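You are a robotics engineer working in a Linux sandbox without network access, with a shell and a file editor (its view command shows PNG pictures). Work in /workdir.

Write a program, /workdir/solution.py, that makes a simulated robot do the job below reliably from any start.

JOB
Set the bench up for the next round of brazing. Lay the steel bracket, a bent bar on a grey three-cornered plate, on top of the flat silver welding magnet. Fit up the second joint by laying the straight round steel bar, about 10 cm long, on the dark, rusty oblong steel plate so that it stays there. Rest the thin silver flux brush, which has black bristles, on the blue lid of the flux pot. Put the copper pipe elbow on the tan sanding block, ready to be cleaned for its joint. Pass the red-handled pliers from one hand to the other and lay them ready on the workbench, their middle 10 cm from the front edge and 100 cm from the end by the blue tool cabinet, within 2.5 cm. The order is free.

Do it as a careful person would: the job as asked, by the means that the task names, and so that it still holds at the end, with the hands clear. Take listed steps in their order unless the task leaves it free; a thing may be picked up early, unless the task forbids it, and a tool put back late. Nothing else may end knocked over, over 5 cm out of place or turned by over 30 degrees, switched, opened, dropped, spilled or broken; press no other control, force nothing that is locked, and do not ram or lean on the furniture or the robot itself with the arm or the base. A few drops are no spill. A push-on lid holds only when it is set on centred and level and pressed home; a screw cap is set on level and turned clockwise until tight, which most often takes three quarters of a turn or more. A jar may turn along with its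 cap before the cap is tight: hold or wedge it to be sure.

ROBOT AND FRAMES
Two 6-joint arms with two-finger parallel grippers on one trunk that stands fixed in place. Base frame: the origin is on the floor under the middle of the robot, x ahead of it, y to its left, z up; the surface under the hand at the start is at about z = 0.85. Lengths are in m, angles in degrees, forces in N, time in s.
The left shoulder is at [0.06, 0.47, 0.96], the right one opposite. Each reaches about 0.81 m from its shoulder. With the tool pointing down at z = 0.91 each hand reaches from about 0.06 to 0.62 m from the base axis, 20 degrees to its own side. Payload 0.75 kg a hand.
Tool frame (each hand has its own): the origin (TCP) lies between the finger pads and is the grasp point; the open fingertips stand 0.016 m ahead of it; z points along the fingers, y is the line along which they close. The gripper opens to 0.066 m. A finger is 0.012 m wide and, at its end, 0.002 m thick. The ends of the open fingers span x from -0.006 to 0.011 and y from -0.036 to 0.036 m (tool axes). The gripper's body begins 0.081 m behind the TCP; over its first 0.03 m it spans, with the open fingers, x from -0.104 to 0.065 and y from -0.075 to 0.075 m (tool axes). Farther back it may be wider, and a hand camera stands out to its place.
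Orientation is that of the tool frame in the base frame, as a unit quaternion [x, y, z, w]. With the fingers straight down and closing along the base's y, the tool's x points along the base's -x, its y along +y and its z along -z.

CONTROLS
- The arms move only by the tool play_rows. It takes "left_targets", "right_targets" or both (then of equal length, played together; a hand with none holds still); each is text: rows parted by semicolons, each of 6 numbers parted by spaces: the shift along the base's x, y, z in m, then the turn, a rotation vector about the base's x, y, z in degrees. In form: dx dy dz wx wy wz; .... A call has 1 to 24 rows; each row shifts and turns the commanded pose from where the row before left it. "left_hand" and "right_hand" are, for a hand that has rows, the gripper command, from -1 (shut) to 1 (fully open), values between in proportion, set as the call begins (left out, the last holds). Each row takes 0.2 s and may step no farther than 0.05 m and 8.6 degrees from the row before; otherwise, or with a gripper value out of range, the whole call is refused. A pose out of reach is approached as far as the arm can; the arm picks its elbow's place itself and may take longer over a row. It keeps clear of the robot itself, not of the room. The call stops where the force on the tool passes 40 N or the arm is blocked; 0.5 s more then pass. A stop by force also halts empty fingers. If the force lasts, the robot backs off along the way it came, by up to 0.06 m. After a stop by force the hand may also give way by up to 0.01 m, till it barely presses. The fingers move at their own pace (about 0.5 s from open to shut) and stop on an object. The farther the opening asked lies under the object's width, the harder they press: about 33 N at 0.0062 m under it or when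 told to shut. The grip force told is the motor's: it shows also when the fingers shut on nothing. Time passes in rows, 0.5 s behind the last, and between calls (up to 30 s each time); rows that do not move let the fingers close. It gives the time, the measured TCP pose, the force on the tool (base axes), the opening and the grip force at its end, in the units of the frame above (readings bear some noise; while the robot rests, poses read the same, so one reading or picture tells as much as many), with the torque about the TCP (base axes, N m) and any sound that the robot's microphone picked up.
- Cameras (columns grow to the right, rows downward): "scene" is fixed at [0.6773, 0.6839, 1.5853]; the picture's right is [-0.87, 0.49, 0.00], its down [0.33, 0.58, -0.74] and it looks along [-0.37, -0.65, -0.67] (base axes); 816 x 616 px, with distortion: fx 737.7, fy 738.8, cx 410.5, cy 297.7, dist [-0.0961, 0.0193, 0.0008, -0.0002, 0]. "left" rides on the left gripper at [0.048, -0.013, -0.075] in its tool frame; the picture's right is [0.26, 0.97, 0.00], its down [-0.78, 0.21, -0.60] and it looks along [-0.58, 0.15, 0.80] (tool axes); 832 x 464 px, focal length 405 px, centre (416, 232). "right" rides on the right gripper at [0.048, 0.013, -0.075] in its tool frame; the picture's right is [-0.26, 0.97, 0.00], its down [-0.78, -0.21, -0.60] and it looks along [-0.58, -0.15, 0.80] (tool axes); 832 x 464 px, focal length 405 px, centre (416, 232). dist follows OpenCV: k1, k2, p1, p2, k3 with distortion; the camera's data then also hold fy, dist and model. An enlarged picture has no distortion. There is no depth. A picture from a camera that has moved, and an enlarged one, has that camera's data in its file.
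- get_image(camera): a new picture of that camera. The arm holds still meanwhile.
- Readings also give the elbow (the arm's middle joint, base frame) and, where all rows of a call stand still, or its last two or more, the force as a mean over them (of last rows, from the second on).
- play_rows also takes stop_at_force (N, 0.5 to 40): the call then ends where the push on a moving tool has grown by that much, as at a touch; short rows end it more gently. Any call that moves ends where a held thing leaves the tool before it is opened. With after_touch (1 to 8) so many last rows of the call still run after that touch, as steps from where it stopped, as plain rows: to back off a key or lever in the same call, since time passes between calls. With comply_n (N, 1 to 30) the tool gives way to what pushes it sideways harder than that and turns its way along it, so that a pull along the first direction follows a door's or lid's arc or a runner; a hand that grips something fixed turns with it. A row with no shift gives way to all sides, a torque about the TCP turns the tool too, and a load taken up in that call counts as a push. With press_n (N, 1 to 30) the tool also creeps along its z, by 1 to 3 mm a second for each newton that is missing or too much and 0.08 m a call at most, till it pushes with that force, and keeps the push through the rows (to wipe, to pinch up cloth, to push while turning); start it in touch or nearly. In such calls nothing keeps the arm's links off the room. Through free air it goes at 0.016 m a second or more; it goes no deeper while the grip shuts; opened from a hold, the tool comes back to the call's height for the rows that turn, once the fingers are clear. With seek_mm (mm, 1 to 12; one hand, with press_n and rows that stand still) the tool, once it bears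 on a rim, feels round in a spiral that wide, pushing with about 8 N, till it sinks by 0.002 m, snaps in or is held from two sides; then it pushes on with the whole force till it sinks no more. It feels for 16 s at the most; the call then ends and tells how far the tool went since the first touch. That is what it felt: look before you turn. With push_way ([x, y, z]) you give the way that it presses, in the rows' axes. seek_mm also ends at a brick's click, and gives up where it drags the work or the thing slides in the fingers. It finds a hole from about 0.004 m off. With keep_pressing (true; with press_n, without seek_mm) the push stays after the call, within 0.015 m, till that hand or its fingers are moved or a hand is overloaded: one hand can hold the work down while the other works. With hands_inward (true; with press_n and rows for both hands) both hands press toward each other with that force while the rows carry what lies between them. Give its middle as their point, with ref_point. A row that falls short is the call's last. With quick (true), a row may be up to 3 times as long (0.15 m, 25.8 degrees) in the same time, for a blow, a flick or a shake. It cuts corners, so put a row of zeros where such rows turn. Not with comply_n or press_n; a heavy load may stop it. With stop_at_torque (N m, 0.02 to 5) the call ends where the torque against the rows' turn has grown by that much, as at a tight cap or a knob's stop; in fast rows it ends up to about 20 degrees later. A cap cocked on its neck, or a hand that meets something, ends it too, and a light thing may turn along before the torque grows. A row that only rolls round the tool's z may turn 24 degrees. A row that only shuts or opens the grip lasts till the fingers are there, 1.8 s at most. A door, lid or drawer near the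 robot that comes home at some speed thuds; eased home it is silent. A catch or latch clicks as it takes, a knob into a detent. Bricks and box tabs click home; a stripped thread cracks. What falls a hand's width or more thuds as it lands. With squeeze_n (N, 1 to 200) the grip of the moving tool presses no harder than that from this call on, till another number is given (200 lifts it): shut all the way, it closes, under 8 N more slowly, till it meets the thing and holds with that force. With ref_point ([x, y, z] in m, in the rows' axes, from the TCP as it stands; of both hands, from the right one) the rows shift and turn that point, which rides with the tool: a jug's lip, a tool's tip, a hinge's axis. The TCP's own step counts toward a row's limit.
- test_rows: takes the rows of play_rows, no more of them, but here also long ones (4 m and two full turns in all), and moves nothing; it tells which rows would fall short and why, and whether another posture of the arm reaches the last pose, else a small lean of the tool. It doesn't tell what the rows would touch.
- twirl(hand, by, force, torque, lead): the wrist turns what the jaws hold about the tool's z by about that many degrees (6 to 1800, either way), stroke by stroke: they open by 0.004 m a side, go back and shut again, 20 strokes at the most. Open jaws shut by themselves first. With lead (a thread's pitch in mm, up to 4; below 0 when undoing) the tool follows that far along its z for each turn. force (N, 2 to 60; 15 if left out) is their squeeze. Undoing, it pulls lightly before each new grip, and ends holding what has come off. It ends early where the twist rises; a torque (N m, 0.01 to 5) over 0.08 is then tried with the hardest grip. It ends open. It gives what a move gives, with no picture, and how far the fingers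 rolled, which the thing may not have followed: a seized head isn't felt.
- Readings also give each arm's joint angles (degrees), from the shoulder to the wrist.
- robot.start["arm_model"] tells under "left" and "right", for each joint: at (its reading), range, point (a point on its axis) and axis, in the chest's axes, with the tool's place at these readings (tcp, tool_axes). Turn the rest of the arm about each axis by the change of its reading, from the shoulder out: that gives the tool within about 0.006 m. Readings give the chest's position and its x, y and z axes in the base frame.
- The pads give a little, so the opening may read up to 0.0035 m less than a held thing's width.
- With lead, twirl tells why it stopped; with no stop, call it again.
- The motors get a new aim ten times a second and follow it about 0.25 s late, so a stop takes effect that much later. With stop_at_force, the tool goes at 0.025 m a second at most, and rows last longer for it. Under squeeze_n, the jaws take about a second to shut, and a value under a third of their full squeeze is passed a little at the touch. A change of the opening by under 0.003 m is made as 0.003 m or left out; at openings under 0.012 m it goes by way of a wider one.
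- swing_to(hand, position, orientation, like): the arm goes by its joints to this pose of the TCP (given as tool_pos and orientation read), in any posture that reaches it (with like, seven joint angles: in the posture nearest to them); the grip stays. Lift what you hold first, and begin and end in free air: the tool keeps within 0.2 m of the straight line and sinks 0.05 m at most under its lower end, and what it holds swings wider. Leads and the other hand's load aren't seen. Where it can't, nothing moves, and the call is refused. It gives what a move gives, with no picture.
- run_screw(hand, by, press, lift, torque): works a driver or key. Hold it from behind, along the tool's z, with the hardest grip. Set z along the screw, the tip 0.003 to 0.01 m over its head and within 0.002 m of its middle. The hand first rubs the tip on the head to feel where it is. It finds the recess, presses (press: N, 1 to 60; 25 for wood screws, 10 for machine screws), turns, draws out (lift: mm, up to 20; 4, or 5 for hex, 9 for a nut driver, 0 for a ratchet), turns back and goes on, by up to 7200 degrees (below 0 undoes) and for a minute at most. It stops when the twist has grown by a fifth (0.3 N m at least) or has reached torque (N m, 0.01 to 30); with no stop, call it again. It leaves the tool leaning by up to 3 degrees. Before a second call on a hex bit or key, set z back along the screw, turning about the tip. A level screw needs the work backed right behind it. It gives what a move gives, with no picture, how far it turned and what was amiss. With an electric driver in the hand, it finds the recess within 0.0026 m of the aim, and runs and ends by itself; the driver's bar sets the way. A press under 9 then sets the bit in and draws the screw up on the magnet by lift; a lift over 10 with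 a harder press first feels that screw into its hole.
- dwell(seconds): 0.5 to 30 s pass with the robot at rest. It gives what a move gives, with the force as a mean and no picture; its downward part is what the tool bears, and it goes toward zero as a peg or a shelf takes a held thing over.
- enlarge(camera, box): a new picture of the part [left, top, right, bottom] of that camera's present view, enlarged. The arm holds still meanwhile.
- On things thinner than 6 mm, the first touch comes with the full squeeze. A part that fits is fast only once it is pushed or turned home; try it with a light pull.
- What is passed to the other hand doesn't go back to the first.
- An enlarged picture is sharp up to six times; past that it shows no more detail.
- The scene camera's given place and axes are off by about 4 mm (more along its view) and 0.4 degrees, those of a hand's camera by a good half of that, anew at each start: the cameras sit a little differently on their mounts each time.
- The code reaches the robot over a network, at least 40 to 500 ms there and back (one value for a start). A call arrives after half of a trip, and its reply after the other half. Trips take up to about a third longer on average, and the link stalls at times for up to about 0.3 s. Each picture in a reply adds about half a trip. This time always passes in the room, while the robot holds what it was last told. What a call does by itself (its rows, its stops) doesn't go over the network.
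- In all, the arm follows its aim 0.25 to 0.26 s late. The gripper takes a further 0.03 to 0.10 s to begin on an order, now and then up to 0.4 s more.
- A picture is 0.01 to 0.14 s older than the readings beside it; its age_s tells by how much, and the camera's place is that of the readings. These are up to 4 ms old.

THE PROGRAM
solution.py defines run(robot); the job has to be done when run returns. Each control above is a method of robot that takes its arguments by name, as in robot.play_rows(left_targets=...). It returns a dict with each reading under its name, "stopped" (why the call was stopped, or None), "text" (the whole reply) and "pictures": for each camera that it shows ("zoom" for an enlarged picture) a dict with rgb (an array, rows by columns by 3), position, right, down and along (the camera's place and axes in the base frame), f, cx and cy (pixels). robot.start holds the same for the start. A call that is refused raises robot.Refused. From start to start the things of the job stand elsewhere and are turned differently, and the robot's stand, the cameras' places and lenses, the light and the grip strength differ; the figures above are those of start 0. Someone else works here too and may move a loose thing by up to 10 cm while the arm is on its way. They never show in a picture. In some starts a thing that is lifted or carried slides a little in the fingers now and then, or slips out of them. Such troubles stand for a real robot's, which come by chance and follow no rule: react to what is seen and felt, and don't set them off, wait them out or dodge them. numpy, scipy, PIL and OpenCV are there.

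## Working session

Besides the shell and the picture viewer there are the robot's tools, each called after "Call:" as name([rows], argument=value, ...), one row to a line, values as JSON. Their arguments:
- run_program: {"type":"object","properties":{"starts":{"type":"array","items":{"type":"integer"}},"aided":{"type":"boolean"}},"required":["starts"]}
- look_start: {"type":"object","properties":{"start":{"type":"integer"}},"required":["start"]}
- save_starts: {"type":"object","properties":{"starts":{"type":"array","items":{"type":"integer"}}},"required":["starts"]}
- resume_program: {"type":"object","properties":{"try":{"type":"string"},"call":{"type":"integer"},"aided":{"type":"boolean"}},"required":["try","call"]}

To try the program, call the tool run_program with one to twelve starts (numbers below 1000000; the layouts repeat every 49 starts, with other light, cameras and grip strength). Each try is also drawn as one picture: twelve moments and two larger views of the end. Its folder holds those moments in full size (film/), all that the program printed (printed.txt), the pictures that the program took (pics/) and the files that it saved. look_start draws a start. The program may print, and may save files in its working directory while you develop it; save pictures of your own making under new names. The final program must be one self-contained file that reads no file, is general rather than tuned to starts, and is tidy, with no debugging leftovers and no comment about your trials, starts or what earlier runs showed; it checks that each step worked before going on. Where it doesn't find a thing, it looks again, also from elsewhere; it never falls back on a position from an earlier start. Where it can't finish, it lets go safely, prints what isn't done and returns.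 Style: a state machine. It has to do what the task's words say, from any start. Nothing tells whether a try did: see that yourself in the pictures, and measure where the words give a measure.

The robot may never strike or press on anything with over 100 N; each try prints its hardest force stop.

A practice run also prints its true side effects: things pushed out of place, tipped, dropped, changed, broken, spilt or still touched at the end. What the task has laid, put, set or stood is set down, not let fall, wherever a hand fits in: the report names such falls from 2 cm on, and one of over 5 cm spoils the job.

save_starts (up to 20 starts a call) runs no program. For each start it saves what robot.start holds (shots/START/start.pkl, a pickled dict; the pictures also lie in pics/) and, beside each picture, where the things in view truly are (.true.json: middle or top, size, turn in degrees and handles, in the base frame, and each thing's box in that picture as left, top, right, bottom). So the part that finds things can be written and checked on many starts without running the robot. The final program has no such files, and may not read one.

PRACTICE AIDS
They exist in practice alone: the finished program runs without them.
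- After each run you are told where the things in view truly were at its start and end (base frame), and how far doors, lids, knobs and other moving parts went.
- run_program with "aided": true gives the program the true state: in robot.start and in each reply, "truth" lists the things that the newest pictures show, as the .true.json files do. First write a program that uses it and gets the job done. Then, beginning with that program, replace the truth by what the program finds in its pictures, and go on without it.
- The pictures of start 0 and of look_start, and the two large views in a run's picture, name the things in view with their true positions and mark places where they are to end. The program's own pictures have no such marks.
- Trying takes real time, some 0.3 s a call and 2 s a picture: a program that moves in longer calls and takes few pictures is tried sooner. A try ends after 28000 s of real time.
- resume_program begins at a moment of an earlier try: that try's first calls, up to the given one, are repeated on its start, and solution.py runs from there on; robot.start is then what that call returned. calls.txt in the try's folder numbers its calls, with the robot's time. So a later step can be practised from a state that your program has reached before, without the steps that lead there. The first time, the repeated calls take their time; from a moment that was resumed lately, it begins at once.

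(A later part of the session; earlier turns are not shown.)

```bash
cd /workdir && cat src/p3_plan.py
```

```text
# ---------------------------------------------------------------------------------------------
# The bench as it is known, and plans for the hands.

SUPPORTS = {BRACKET: MAGNET, BAR: PLATE, ELBOW: BLOCK, PLIERS: None, BRUSH: LID}     # in order of work
SEARCH_ORDER = (LID, BLOCK, PLIERS, MAGNET, BRICK, TORCH, PLATE, BRACKET, ELBOW, BRUSH, BAR)
FROM_FRONT, FROM_END = 0.10, 1.00           # where the pliers are laid
HOVER = 35 * MM
CRUISE = BENCH_Z + 0.085                    # a hand on its way clears any loose thing at this height


@dataclass
class Grasp:
    arm: Arm
    shape: Shape
    grip: Grip
    opening: float
    hold: np.ndarray        # the tool's pose in the thing's frame
    cost: float

    def hanging(self):
        """Balls that fill the thing as low as it may hang, in its own frame."""
        balls = self.shape.balls[::2].copy()
        balls[:, 2] -= self.shape.droop * np.linalg.norm(balls[:, :2] - np.multiply(self.grip.point, MM), axis=1)
        return balls

    def over(self, where):
        """The tool's pose with the thing held clear over a place."""
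        return shifted(where @ self.hold, max(HOVER, 5 * MM - self.hanging()[:, 2].min()) * UP)


@dataclass
class Plan:
    grasp: Grasp
    place: np.ndarray       # the thing's pose at the end
    cost: float
    taker: Grasp = None     # the other hand's grasp and the thing's pose while it is passed
    meeting: np.ndarray = None


def cheapest(options, rate):
    """The best of (least cost, option) pairs and its cost, with what `rate` adds to that."""
    best, least = None, np.inf
    for cost, option in sorted(options, key=lambda pair: pair[0]):
        if cost >= least:
            break
        cost += rate(option)
        if cost < least:
            best, least = option, cost
    return best, least


def crowding(gap, wanted):
    """The cost of having less room than is wanted."""
    return np.inf if gap < -3 * MM else 10 * ramp(gap, wanted, -3 * MM) ** 2


def turn_between(first, second):
    return np.degrees(np.linalg.norm(twist_between(first, second)[3:]))


def backed(pose, distance):
    return shifted(pose, -distance * pose[:3, 2])


class Planner:
    def __init__(self, arms):
        self.arms = arms
        self.things = {}        # shape: pose on the map
        self.front = None       # x of the bench's front edge
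        self.goal = None        # of the pliers

    def middle(self, shape):
        return carry(self.things[shape], shape.middle)

    def target(self, shape):
        """Where the thing's middle is to lie, or None if that is not known."""
        support = SUPPORTS[shape]
        if support is None:
            return self.goal
        return self.middle(support) + support.top * UP if support in self.things else None

    def gap(self, points, margins, skip=()):
        """The least distance of points, less their margins, from the things on the bench."""
        low, high = points.min(0) - 0.09, points.max(0) + 0.09
        gaps = [(shape.gaps(pose, points) - margins).min() for shape, pose in self.things.items()
                if shape not in skip and pose[2, 3] + shape.top > low[2]
                and (np.abs(pose[:2, 3].clip(low[:2], high[:2]) - pose[:2, 3]) < shape.radius).all()]
        return min(gaps, default=0.04)

    def room(self, posture, pose, opening, skip=(), load=None):
        """The gap between an arm with its load and what stands about."""
        hand = hand_skin(opening)
        points, margins = carry(pose, hand), allowance(hand)
        gap = min((points[:, 2] - margins)[-len(BODY_SKIN):].min() - BENCH_Z, self.gap(points, margins, skip),
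                  self.gap(posture.bones(), 0.05, skip))
        if load:
            balls = load.hanging()
            points = carry(pose @ np.linalg.inv(load.hold), balls[:, :3])
            gap = min(gap, self.gap(points, balls[:, 3] + 3 * MM, skip))
        return gap

    def rate(self, arm, pose, opening, wanted, skip=(), load=None):
        """The cost of having a hand at a pose."""
        if Posture(arm.shoulder, pose).span > 0.63:
            return np.inf
        posture = arm.posture_for(pose)
        strain = posture.strain()
        if strain == np.inf:
            return strain
        return strain + crowding(self.room(posture, pose, opening, skip, load), wanted)

    def rate_contact(self, grasp, where, skip):
        """The cost of holding a thing where it lies, and of hovering over that."""
        pose = where @ grasp.hold
        cost = self.rate(grasp.arm, pose, grasp.opening, 14 * MM, skip)
        if cost < np.inf:
            cost += 0.5 * grasp.arm.posture_for(grasp.over(where)).strain()
        return cost

    def grasps(self, shape, arm):
        """All ways to take a thing with the fingertips down on what bears it."""
        leans = (0, -10, 10) if shape is not PLIERS else (0,)
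        for grip, flip, tilt, lean, narrow in itertools.product(
                shape.grips, (-90, 90), (0, 12, -12, 24, -24, 34, -34, 42, 49), leans, (0, 1)):
            axes = tool_axes(grip.closing + flip, tilt, lean)
            opening = (grip.opening - narrow * 0.4 * (grip.opening - grip.width)) * MM
            height = -(np.concatenate(both_fingers(FINGERTIP, grip.width * MM)) @ axes[2]).min()
            pad = np.r_[np.multiply(grip.point, MM), shape.level]
            hold = frame(pad + axes[:, 2] * (height - pad[2]) / axes[2, 2], axes)
            hand = hand_skin(opening)
            gap = (shape.gaps(np.eye(4), carry(hold, hand)) - allowance(hand)).min()
            cost = grip.cost + (tilt / 28) ** 2 + 0.6 * abs(lean) + 1.5 * narrow + 0.5 * crowding(gap, 4 * MM)
            if cost < np.inf:
                yield Grasp(arm, shape, grip, opening, hold, cost)

    def places(self, shape):
        """The poses in which a thing may end, with their costs."""
        support, target, places = SUPPORTS[shape], self.target(shape), []
        shifts = np.r_[[np.zeros(3)], 12 * MM * STAR, 24 * MM * STAR] if support else np.zeros((1, 3))
        under = self.things[support] if support else np.eye(4)
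        for shift in shifts @ under[:3, :3].T:
            if support and support.beside(under, (target + shift)[None])[0] > -22 * MM:
                continue
            for yaw in range(0, 360, 20 if shift.any() else 10):
                axes = spin("z", yaw + yaw_of(under))
                place = frame(target + shift - axes @ shape.middle, axes)
                points, radii = carry(place, shape.balls[:, :3]), shape.balls[:, 3]
                cost = crowding(self.gap(points, radii + 3 * MM, (shape, support)), 20 * MM)
                if support:
                    overhang = support.beside(under, points) + radii + 6 * MM
                    cost += 600 * np.maximum(overhang, 0).mean() * (support is not LID)
                    cost += 2 * ramp(self.gap(points * (1, 1, 0), radii, (shape, support)), 15 * MM, 0)
                places.append((cost + 150 * np.linalg.norm(shift), place))
        return places

    def place_for(self, grasp, start, places):
        """The best place for a thing that is held so and comes from the pose `start`, and its cost."""
        shape, support = grasp.shape, SUPPORTS[grasp.shape]
        costs, poses = (np.array(column) for column in zip(*places))
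        wrists = (poses @ backed(grasp.hold, Posture.HAND))[:, :3, 3]
        costs[np.linalg.norm(wrists - grasp.arm.shoulder, axis=1) > 0.62] = np.inf
        costs += np.abs(wrap(np.degrees(np.arctan2(poses[:, 1, 0], poses[:, 0, 0])) - yaw_of(start))) / 120
        skip = (shape,)
        if poses[0, 2, 3] > BENCH_Z + MM:
            skip = (shape, support)
            tips = (poses @ np.r_[np.multiply(grasp.grip.point, MM), 0, 1])[:, :3]
            costs += 3 * ramp(support.beside(self.things[support], tips), -12 * MM, 0)
        return cheapest(zip(costs, poses), lambda place: self.rate_contact(grasp, place, skip))

    def plan(self, shape, arms, places):
        """The best way to take a thing to one of these places with one of these arms, or None."""
        start, ends = self.things[shape], {}

        def rate(grasp):
            cost = self.rate_contact(grasp, start, (shape,))
            if cost < np.inf:
                ends[id(grasp)], more = self.place_for(grasp, start, places)
                cost += more
            return cost

        grasp, cost = cheapest([(grasp.cost, grasp) for arm in arms for grasp in self.grasps(shape, arm)], rate)
        return grasp and Plan(grasp, ends[id(grasp)], cost)

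    def plan_relay(self, shape, arms):
        """A way to a free spot on the bench from which the thing can be taken on, or None."""
        ends, onward, spots = self.places(shape), [], []
        for arm in arms:
            grasps = [(grasp.cost + self.place_for(grasp, np.eye(4), ends)[1], grasp)
                      for grasp in self.grasps(shape, arm)]
            onward += sorted(grasps, key=lambda pair: pair[0])[:4]
        for x, y, yaw in itertools.product(np.arange(0.04, 0.25, 0.04), np.arange(-0.25, 0.26, 0.05),
                                           range(0, 360, 45)):
            spot = lying(self.front + 0.04 + x, y, BENCH_Z, yaw)
            points = carry(spot, shape.balls[:, :3])
            cost = crowding(self.gap(points, shape.balls[:, 3] + 10 * MM, (shape,)), 30 * MM)
            if cost < 3 and points[:, 0].min() > self.front + 0.03:
                cost += cheapest(onward, lambda grasp: self.rate_contact(grasp, spot, (shape,)))[1]
                spots.append((cost + 2, spot))
        return self.plan(shape, arms, spots) if spots else None

    def plan_passing(self, shape, givers):
        """The best way for one hand to pick a thing up and for the other to lay it down, or None."""
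        start, places, pairs = self.things[shape], self.places(shape), []
        for giver in givers:
            taker, = set(self.arms) - {giver}
            picks = [(grasp.cost + self.rate_contact(grasp, start, (shape,)), grasp)
                     for grasp in self.grasps(shape, giver)]
            picks = [pick for pick in picks if pick[0] < np.inf]
            for grasp in self.grasps(shape, taker) if picks else ():
                place, cost = self.place_for(grasp, np.eye(4), places)
                pairs += [(first + grasp.cost + cost, Plan(pick, place, 0, grasp)) for first, pick in picks
                          if np.linalg.norm(np.subtract(pick.grip.point, grasp.grip.point)) > 35]

        def rate(plan):
            cost = crowding(self.between_hands(plan.grasp, plan.taker), 22 * MM)
            if cost < np.inf:
                plan.meeting, more = self.meeting_for(plan)
                cost += more
            return cost

        plan, cost = cheapest(pairs, rate)
        if plan:
            plan.cost = cost / 2
        return plan

    @staticmethod
    def between_hands(giver, taker):
        """The least gap between two hands while the one comes and the other goes."""
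        hand = hand_skin(WIDEST)
        first, second = (np.concatenate([carry(backed(grasp.hold, step), hand) for step in steps])
                         for grasp, steps in ((giver, (0, 0.03)), (taker, (0,))))
        coming = cKDTree(first[:len(hand)]).query(carry(backed(taker.hold, 0.03), hand))[0].min()
        return min(cKDTree(first).query(second)[0].min(), coming) - 12 * MM

    def meeting_for(self, plan):
        """A pose for the thing, low over the bench, at which both hands can hold it."""
        shape = plan.grasp.shape

        def rate(meeting):
            cost = 0.0
            for grasp, load in ((plan.taker, None), (plan.grasp, plan.grasp)):
                pose = meeting @ grasp.hold
                if cost < np.inf:
                    cost += self.rate(grasp.arm, pose, WIDEST, 25 * MM, (shape,), load)
                if cost < np.inf:
                    cost += 0.5 * grasp.arm.posture_for(backed(pose, 0.06)).strain()
            return cost

        options = [(15 * height + 3 * np.hypot(x, y) + abs(turn) / 90,
                    frame(self.goal + (x, y, height), spin("z", turn) @ plan.place[:3, :3]))
                   for x, y, height, turn in itertools.product(
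                       (0.0, 0.04), (0.0, 0.05, 0.10, 0.15), (0.045, 0.07, 0.10), (0, -20, 20, -45, 45))]
        return cheapest(options, rate)

    def viewpoint(self, arm, point, like):
        """A pose, turned much like the given one, from which the hand's camera sees a point."""
        yaw = np.degrees(np.arctan2(-like[0, 1], like[1, 1]))
        tilt = np.degrees(np.arctan2(-like[2, 0], -like[2, 2]))
        outward = wrap(np.degrees(arm.posture_for(like).heading) - yaw)
        options = []
        for share, lean, slant, distance in itertools.product(
                (0, 0.5, 1), {0, 12, 24, round(tilt)}, (26, 36, 46), (0.20, 0.17, 0.24)):
            axes = tool_axes(yaw + share * outward, lean)
            ray = axes @ spin("y", -slant) @ unit(np.array([0, -5 * arm.camera.pose[1, 3], 1]))
            pose = frame(point - distance * ray - axes @ arm.camera.pose[:3, 3], axes)
            if pose[2, 3] > point[2] + 0.055:
                options.append((share * abs(outward) / 40 + abs(lean - tilt) / 25 + abs(distance - 0.2) * 15
                                + max(lean + slant - 30, 0) / 10, pose))
        return cheapest(options, lambda pose: self.rate(arm, pose, arm.width, 30 * MM))[0]

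    def route(self, arm, goal, load):
        """Poses by way of which the hand goes to a goal, as low as is clear of everything."""
        start, opening = arm.pose, arm.width

        def within_reach(pose, height):
            pose = shifted(pose, max(height - pose[2, 3], 0) * UP)
            posture = arm.posture_for(pose)
            inward = unit((arm.shoulder - posture.wrist) * (1, 1, 0))
            return shifted(pose, 1.3 * max(posture.span - 0.575, 0) * inward)

        def rate(corners):
            cost = 0.0
            for first, second in zip([start] + corners, corners):
                poses = arm.way(first, second, (0.025, 12))
                for before, pose in zip(poses, poses[1:]):
                    posture = arm.posture_for(pose)
                    length = np.linalg.norm(twist_between(before, pose) * np.repeat([1, 0.1], 3))
                    gap = self.room(posture, pose, opening, (), load)
                    cost += length * (25 * crowding(max(gap, -3 * MM), 25 * MM) + 1e4 * max(-gap, 0)
                                      + min(posture.strain(), 300) / 3)
            return cost

        options, lowest = [], min(start[2, 3], goal[2, 3])
        if np.linalg.norm((goal - start)[:2, 3]) > 0.07:
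            lowest = max(lowest, CRUISE)
        for rise in np.arange(0, max(1.10 - lowest, 0.01), 0.025):
            up, over = within_reach(start, lowest + rise), within_reach(goal, lowest + rise)
            half = arm.way(up, over, (0.01, 2))
            half = half[len(half) // 2]
            drawn_in = shifted(half, (min(0.36 - half[0, 3], 0.10), 0, 0))
            options += [(6 * rise, [up, over, goal]), (6 * rise + 2, [up, drawn_in, over, goal])]
        corners, cost = cheapest(options, rate)
        if cost > 40:
            raise Mishap(f"no clear way for the {arm.side} hand")
        return [second for first, second in zip([start] + corners, corners)
                if np.abs(twist_between(first, second)).max() > 1e-4]
```

```bash
cd /workdir && cat src/p2_motion.py
```

```text
# ---------------------------------------------------------------------------------------------
# The hand, in mm in the tool frame.

class Mishap(Exception):
    """A step has not gone as planned."""


def tool_axes(yaw, tilt, lean=0.0):
    """Fingers down, their tips swung forward by `tilt` and sideways by `lean`."""
    return Rotation.from_euler("ZXY", (yaw, lean, 180 - tilt), degrees=True).as_matrix()


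def prism(*sections):
    """The corners of a body between two sections (x from, x to, y from, y to, z)."""
    return np.array([[[(x, y, z) for y in (y0, y1)] for x in (x0, x1)]
                     for x0, x1, y0, y1, z in sections], float) * MM


def box(x0, x1, y0, y1, z0, z1):
    return prism((x0, x1, y0, y1, z0), (x0, x1, y0, y1, z1))


def skin(corners, spacing):
    """Points all over a prism's faces."""
    blends = []
    for axis in range(3):
        length = np.linalg.norm(np.diff(corners, axis=axis), axis=-1).max()
        shares = np.linspace(0, 1, int(np.ceil(length / spacing)) + 1)
        blends.append(np.c_[1 - shares, shares])
    points = np.einsum("ai,bj,ck,ijkx->abcx", *blends, corners)
    outer = np.ones(points.shape[:3], bool)
    outer[1:-1, 1:-1, 1:-1] = False
    return points[outer]


FINGER = [prism((-4, 9, 0, 2.5, 16), (-11, 15, 1, 10, -4)),
          prism((-11, 15, 1, 10, -4), (-27, 29, 3, 27, -50)),
          prism((-27, 29, 3, 27, -50), (-22, 22, 3, 27, -76))]
BODY = [box(-30, 30, -77, 77, -75, -110), box(38, 65, -26, 26, -70, -100), box(-32, 32, -32, 32, -110, -235),
        box(-112, -55, -26, 26, -88, -142), box(-55, -30, -15, 15, -112, -140)]
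FINGER_SKIN = np.concatenate([skin(part, spacing * MM) for part, spacing in zip(FINGER, (5, 10, 14))])
BODY_SKIN = np.concatenate([skin(part, 15 * MM) for part in BODY])
FINGERTIP = FINGER[0][0].reshape(-1, 3)
WIDEST = 66 * MM


def both_fingers(points, opening):
    points = points.reshape(-1, 3) + (0, opening / 2, 0)
    return [points, points * (1, -1, 1)]


def hand_skin(opening):
    return np.concatenate(both_fingers(FINGER_SKIN, opening) + [BODY_SKIN])


def allowance(points):
    """How far points of the hand may lie from where they are thought to be."""
    return 1.5 * MM + 0.03 * np.linalg.norm(points, axis=1)


# ---------------------------------------------------------------------------------------------
# The arms.

class Posture:
    """How an arm stands when its readings give this pose."""

    UPPER, FORE, HAND, CRANK = 0.306, 0.300, 0.200, 11.3
    FRICTION = np.array([0.17, 0.42, 0.50, 0.30, 0.33, 0.15])               # degrees
    FRICTION_PER_TORQUE = np.array([0.0, 0.09, 0.0, 0.0, 0.0, 0.0])         # degrees per N m
    SAG = np.array([0.0, 0.175, 0.07, 0.3, 0.3, 0.0])

    def __init__(self, shoulder, pose):
        self.shoulder, self.pose = shoulder, pose
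        self.wrist = pose[:3, 3] - self.HAND * pose[:3, 2]
        x, y, z = self.wrist - shoulder
        self.heading, self.span = np.arctan2(y, x), np.sqrt(x * x + y * y + z * z)
        pitch, excess = np.arctan2(np.hypot(x, y), z), self.UPPER ** 2 - self.FORE ** 2
        upper = pitch - np.arccos(np.clip((self.span ** 2 + excess) / (2 * self.UPPER * self.span), -1, 1))
        fore = pitch + np.arccos(np.clip((self.span ** 2 - excess) / (2 * self.FORE * self.span), -1, 1))
        ahead = np.array([np.cos(self.heading), np.sin(self.heading), 0.0])
        self.elbow = shoulder + self.UPPER * (np.sin(upper) * ahead + np.cos(upper) * UP)
        self.links = np.array([np.cos(fore) * ahead - np.sin(fore) * UP, (-ahead[1], ahead[0], 0.0),
                               np.sin(fore) * ahead + np.cos(fore) * UP])
        local = self.links @ pose[:3, :3]
        self.angles = np.degrees([self.heading, upper, fore - upper, np.arctan2(local[1, 2], local[0, 2]),
                                  np.arccos(np.clip(local[2, 2], -1, 1)),
                                  np.arctan2(local[2, 1], -local[2, 0])]) + (0, -self.CRANK, self.CRANK, 0, 0, 0)

    @classmethod
    def tool_pose(cls, shoulder, angles):
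        heading, upper, elbow, twist, bend, roll = angles
        wrist = shoulder + spin("z", heading) @ (cls.UPPER * spin("y", upper + cls.CRANK)[:, 2]
                                                 + cls.FORE * spin("y", upper + elbow)[:, 2])
        axes = spin("ZY", (heading, upper + elbow)) @ spin("ZYZ", (twist, bend, roll))
        return frame(wrist + cls.HAND * axes[:, 2], axes)

    def strain(self):
        """0 for an easy posture, more near a limit, infinite past it."""
        heading, upper, _, twist, bend, roll = self.angles
        room = np.array([(0.590 - self.span) / 0.045, (self.span - 0.16) / 0.08, (68 - upper) / 6,
                         (upper + 75) / 20, (120 - abs(heading)) / 20, (100 - abs(twist)) / 50,
                         (bend - 12) / 20, (123 - bend) / 10, (168 - abs(roll)) / 25,
                         (np.hypot(*(self.wrist - self.shoulder)[:2]) - 0.12) / 0.08])
        return np.inf if room.min() < 0 else 2 * (np.maximum(1 - room, 0) ** 2).sum()

    def yaw(self):
        """The tool's yaw, counted on through full turns as the last joint goes."""
        about = self.angles[0] - self.angles[5]
        return about + wrap(np.degrees(np.arctan2(-self.pose[0, 1], self.pose[1, 1])) - about)

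    def bones(self):
        """Points along the middle of the upper arm and the forearm."""
        return np.r_[np.linspace(self.shoulder, self.elbow, 8), np.linspace(self.elbow, self.wrist, 10)]

    def joints(self):
        """The joints' axes, and a point on each."""
        twist = np.radians(self.angles[3])
        bend_axis = np.cos(twist) * self.links[1] - np.sin(twist) * self.links[0]
        return (np.array([UP, self.links[1], self.links[1], self.links[2], bend_axis, self.pose[:3, 2]]),
                np.array([self.shoulder, self.shoulder, self.elbow] + [self.wrist] * 3))

    def jacobian(self):
        axes, pivots = self.joints()
        return np.c_[np.cross(axes, self.pose[:3, 3] - pivots), axes].T

    def lag(self, directions):
        """By how many degrees weight and friction keep joints that move so from their commands."""
        axes, pivots = self.joints()
        middles = (self.shoulder + self.elbow) / 2, (self.elbow + self.wrist) / 2, (self.wrist + self.pose[:3, 3]) / 2
        torques = sum(np.cross(middle - pivots, -weight * UP) * (np.arange(6) < borne)[:, None]
                      for middle, weight, borne in zip(middles, (7.8, 7.8, 9.8), (2, 3, 6)))
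        torques = (torques * axes).sum(1)
        return directions * (self.FRICTION + self.FRICTION_PER_TORQUE * np.abs(torques)) - self.SAG * torques


def spot_jacobian(camera, spots, pivot):
    """How spots seen on the bench move with a twist of the camera about a pivot."""
    rays = spots - camera
    moves = np.concatenate([np.tile(np.eye(3), (len(spots), 1, 1)),
                            np.cross(np.eye(3), (spots - pivot)[:, None])], 1)
    moves -= moves[..., 2:] * (rays / rays[:, 2:])[:, None]
    return moves[..., :2].transpose(0, 2, 1).reshape(-1, 6)


class Calibration:
    """A Kalman filter for how far the hands are from their readings, and the map from the room.

    The unknowns are in units of their usual sizes: six for the fixed camera and, for each arm,
    offsets and sags of the joints, a twist of the hand, one of its camera and a passing rest.
    """

    DEGREE = np.radians(1.0)
    SCENE = np.repeat([5 * MM, 0.4 * DEGREE], 3)
    HAND = np.repeat([8 * MM, 0.5 * DEGREE], 3)
    MOUNT = np.repeat([1.5 * MM, 0.25 * DEGREE], 3)
    REST = np.repeat([1.0 * MM, 0.3 * DEGREE], 3)
    NOISE = np.repeat([0.7 * MM, 0.3 * DEGREE], 3)
    PER_ARM = 27

    def __init__(self, scene_position):
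        self.scene_position = scene_position
        self.values = np.zeros(6 + 2 * self.PER_ARM)
        self.spread = np.eye(len(self.values))
        self.last = {}

    def map_error(self, spots):
        return -spot_jacobian(self.scene_position, spots, self.scene_position) * self.SCENE

    def on_map(self, spot):
        """Where a spot on the bench lies on the map."""
        return spot + np.r_[self.map_error(spot[None]) @ self.values[:6], 0]

    def kept(self, arm, posture):
        """The share of the passing rest that holds at this posture."""
        change = posture.angles - self.last.get(arm, np.inf)
        return np.exp(-0.5 * (change ** 2).sum() / 25 ** 2)

    def effects(self, arm, posture, camera):
        """The twist of the tool, or of the tool as its camera tells it, for each unknown."""
        tool, jacobian = posture.pose[:3, 3], posture.jacobian()
        axes = np.kron(np.eye(2), posture.pose[:3, :3])
        spots = np.r_[tool[:2], BENCH_Z] + 0.06 * STAR
        above = np.r_[tool[:2], max(tool[2], BENCH_Z) + 0.08]
        effects = np.zeros((6, len(self.values)))
        effects[:, :6] = np.linalg.lstsq(spot_jacobian(above, spots, tool), self.map_error(spots), None)[0]
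        sagging = jacobian[:, [1, 2, 4]]
        effects[:, self.own(arm)] = np.c_[
            jacobian * 2 * self.DEGREE, sagging * sagging[2] * 2 * self.DEGREE, axes * self.HAND,
            axes * self.MOUNT * camera, np.diag(self.REST) * self.kept(arm, posture)]
        return effects

    def own(self, arm):
        first = 6 + self.PER_ARM * (arm.side == "right")
        return slice(first, first + self.PER_ARM)

    def error(self, arm, posture, camera=False, mapped=True):
        first = 0 if mapped else 6
        return self.effects(arm, posture, camera)[:, first:] @ self.values[first:]

    def doubt(self, arm, posture):
        """By how many degrees the camera may be turned from where it is expected."""
        effects = self.effects(arm, posture, True)[3:]
        return 2.5 * np.degrees(np.sqrt(np.diag(effects @ self.spread @ effects.T).max()))

    def learn(self, arm, camera, fix):
        """Takes in how a fix differs from the camera's pose as read, unless it is far out."""
        posture = arm.posture
        twist = twist_between(posture.pose, fix.view.pose @ np.linalg.inv(camera) @ posture.pose)
        lever = np.eye(6)
        lever[:3, 3:] = np.cross(np.eye(3), posture.pose[:3, 3] - camera[:3, 3]).T
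        noise = lever @ fix.spread @ lever.T + np.diag(self.NOISE ** 2)
        kept, stop = np.ones(len(self.values)), self.own(arm).stop
        kept[stop - 6:stop] = self.kept(arm, posture)
        self.values *= kept
        self.spread = self.spread * np.outer(kept, kept) + np.diag(1 - kept ** 2)
        self.last[arm] = posture.angles
        effects = self.effects(arm, posture, True)
        surprise = twist - effects @ self.values
        weight = np.linalg.inv(effects @ self.spread @ effects.T + noise)
        if surprise @ weight @ surprise > 120:
            return False
        gain = self.spread @ effects.T @ weight
        self.values += gain @ surprise
        self.spread -= gain @ effects @ self.spread
        return True


class Arm:
    """One arm. Its poses are given on the map; only `reading` is as the robot reports it."""

    BRISK, CAREFUL, GENTLE = (0.040, 8.0), (0.022, 6.0), (0.006, 3.0)      # m and degrees a row
    PLAY = np.array([0.08, 0.08, 0.12, 0.25, 0.25, 0.25])                  # no joint turns back for less

    def __init__(self, robot, side, readings, calibration):
        self.robot, self.side, self.readings, self.calibration = robot, side, readings, calibration
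        self.shoulder = np.add(readings["chest position"], readings["arm_model"][side]["point"][1])
        picture = readings["pictures"][side]
        camera = View.of(picture, 1.0)
        self.camera = camera.at(np.linalg.inv(self.reading) @ camera.pose)      # in the tool frame
        self.forget_command()

    @property
    def reading(self):
        axes = Rotation.from_quat(self.readings[f"{self.side}_orientation"]).as_matrix()
        return frame(self.readings[f"{self.side}_tool_pos"], axes)

    @property
    def posture(self):
        return Posture(self.shoulder, self.reading)

    @property
    def pose(self):
        return nudged(self.reading, self.calibration.error(self, self.posture))

    @property
    def width(self):
        return self.readings[f"{self.side}_width"]

    @property
    def push(self):
        """The upward force on the tool, with the joints' friction."""
        return self.readings[f"{self.side}_contact_force"][2]

    def posture_for(self, pose):
        posture = Posture(self.shoulder, pose)
        for _ in range(2):
            posture = Posture(self.shoulder, nudged(pose, -self.calibration.error(self, posture)))
        return posture

    def way(self, start, end, pace):
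        """Poses from one to the other, easing in and out, without passing the last joint's stop."""
        yaws = [Posture(self.shoulder, pose).yaw() for pose in (start, end)]
        first, last = (spin("z", -yaw) @ pose[:3, :3] for yaw, pose in zip(yaws, (start, end)))
        bend = Rotation.from_matrix(last @ first.T).as_rotvec()
        shift, turn = end[:3, 3] - start[:3, 3], yaws[1] - yaws[0]
        rows = max(np.linalg.norm(shift) / pace[0], np.linalg.norm(np.degrees(bend) + turn * UP) / pace[1])
        shares = np.r_[0, 0.4, np.ones(int(rows)), 0.6].cumsum() if rows > 1 else np.arange(2.0)
        return [frame(start[:3, 3] + share * shift,
                      spin("z", yaws[0] + share * turn) @ Rotation.from_rotvec(share * bend).as_matrix() @ first)
                for share in shares / shares[-1]]

    def play(self, commands, **more):
        """Takes the commanded pose through these poses, in rows that are short enough."""
        rows = []
        for command in commands:
            row = twist_between(self.command, command) * np.repeat([1, np.degrees(1)], 3)
            count = 1 + int(max(np.linalg.norm(row[:3]) / 0.049, np.linalg.norm(row[3:]) / 8.5))
            rows += [" ".join(f"{value:.5f}" for value in row / count)] * count
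            self.command = command
        for first in range(0, len(rows), 24):
            targets = {f"{self.side}_targets": ";".join(rows[first:first + 24])}
            self.readings.update(self.robot.play_rows(**targets, **more))
            if self.readings["stopped"]:
                self.forget_command()
                raise Mishap(f"the {self.side} arm stopped: {self.readings['stopped']}")

    def forget_command(self):
        """Takes a guess for the commanded pose."""
        self.directions, self.offsets, self.anchored = np.zeros(6), np.zeros(6), False
        self.command = Posture.tool_pose(self.shoulder, self.posture.angles + self.posture.lag(0))

    def anchor(self):
        """In free air: makes the commanded pose the one that is guessed."""
        if not self.anchored:
            self.readings.update(self.robot.swing_to(
                hand=self.side, position=self.command[:3, 3].tolist(), like=self.readings[f"{self.side}_joint angles"],
                orientation=Rotation.from_matrix(self.command[:3, :3]).as_quat().tolist()))
            self.anchored = True

    def commands_for(self, poses):
        """What leads the readings through these poses: each joint is commanded ahead by its lag."""
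        angles, commands = self.posture.angles, []
        for pose in poses:
            posture = Posture(self.shoulder, pose)
            change = posture.angles - angles
            directions = np.where(np.abs(change) > self.PLAY, np.sign(change), self.directions)
            if not commands and (directions != self.directions).any():
                commands.append(angles + self.posture.lag(directions))
            angles = np.where(change * directions > 0, posture.angles, angles)
            self.directions = directions
            commands.append(angles + posture.lag(directions))
        return [Posture.tool_pose(self.shoulder, command + self.offsets) for command in commands]

    def move(self, goal, pace, tolerance=np.inf):
        """Goes straight to a pose through free air, and mends up to three times what is left of it."""
        target = self.posture_for(goal).pose
        for _ in range(4):
            self.play(self.commands_for(self.way(self.reading, target, pace)[1:]))
            lag = Posture(self.shoulder, self.command).angles - self.posture.angles
            self.offsets = np.clip(lag - self.posture.lag(self.directions), -2.5, 2.5)
            if np.linalg.norm(twist_between(self.reading, target) * np.repeat([1, 0.1], 3)) < tolerance:
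                break

    def touch_down(self, goal):
        """Sinks till the fingertips or the load rest on something. Gives the height over the goal."""
        self.move(shifted(goal, 20 * MM * UP), self.GENTLE, 3 * MM)
        self.move(shifted(goal, 9 * MM * UP), self.GENTLE)
        least = np.clip(np.linalg.norm((goal[:3, 3] - self.shoulder)[:2]) / 200, MM, 2 * MM)
        aim, free, short = self.reading, np.clip(self.push, 6, 10), 0.0
        height = self.pose[2, 3] - goal[2, 3]
        while height > -14 * MM:
            step = np.clip(height - 4 * MM, least, 3 * least)
            aim, before = shifted(aim, -step * UP), height
            self.play(self.commands_for([aim]))
            height = self.pose[2, 3] - goal[2, 3]
            short += step - (before - height)
            if before - height > 0.8 * MM:
                short = np.clip(short, 0, 0.9 * MM)
            if short > 3 * MM or (short > 0.8 * MM and self.push > free + 6):
                return height
        raise Mishap(f"the {self.side} hand has met no surface")

    def relax(self):
        """Takes most of the push off what the hand rests on, without lifting it."""
        posture = self.posture
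        self.play([Posture.tool_pose(self.shoulder, posture.angles + posture.lag(-0.4 * self.directions) + self.offsets)])

    def ease_off(self):
        """Raises the command bit by bit, till the hand just leaves what it presses on."""
        height = self.reading[2, 3]
        command = self.commands_for([shifted(self.reading, 4 * MM * UP)])[-1]
        for short in np.arange(7, -8, -1.5) * MM:
            self.play([shifted(command, -short * UP)])
            if self.reading[2, 3] > height + 0.4 * MM:
                break

    def set_opening(self, opening):
        self.play([self.command] * 3, **{f"{self.side}_hand": float(np.clip(2 * opening / WIDEST - 1, -1, 1))})

    def solids(self, fingers_only=False):
        """Convex sets of points that cover the arm as it stands."""
        pose, posture = self.pose, self.posture
        solids = [carry(pose, points) for part in FINGER for points in both_fingers(part, self.width)]
        if not fingers_only:
            cube = box(-45, 45, -45, 45, -45, 45).reshape(-1, 3)
            solids += [carry(pose, part.reshape(-1, 3)) for part in BODY]
            solids += [np.r_[cube + posture.elbow, cube + end] for end in (posture.shoulder, posture.wrist)]
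        return solids
```

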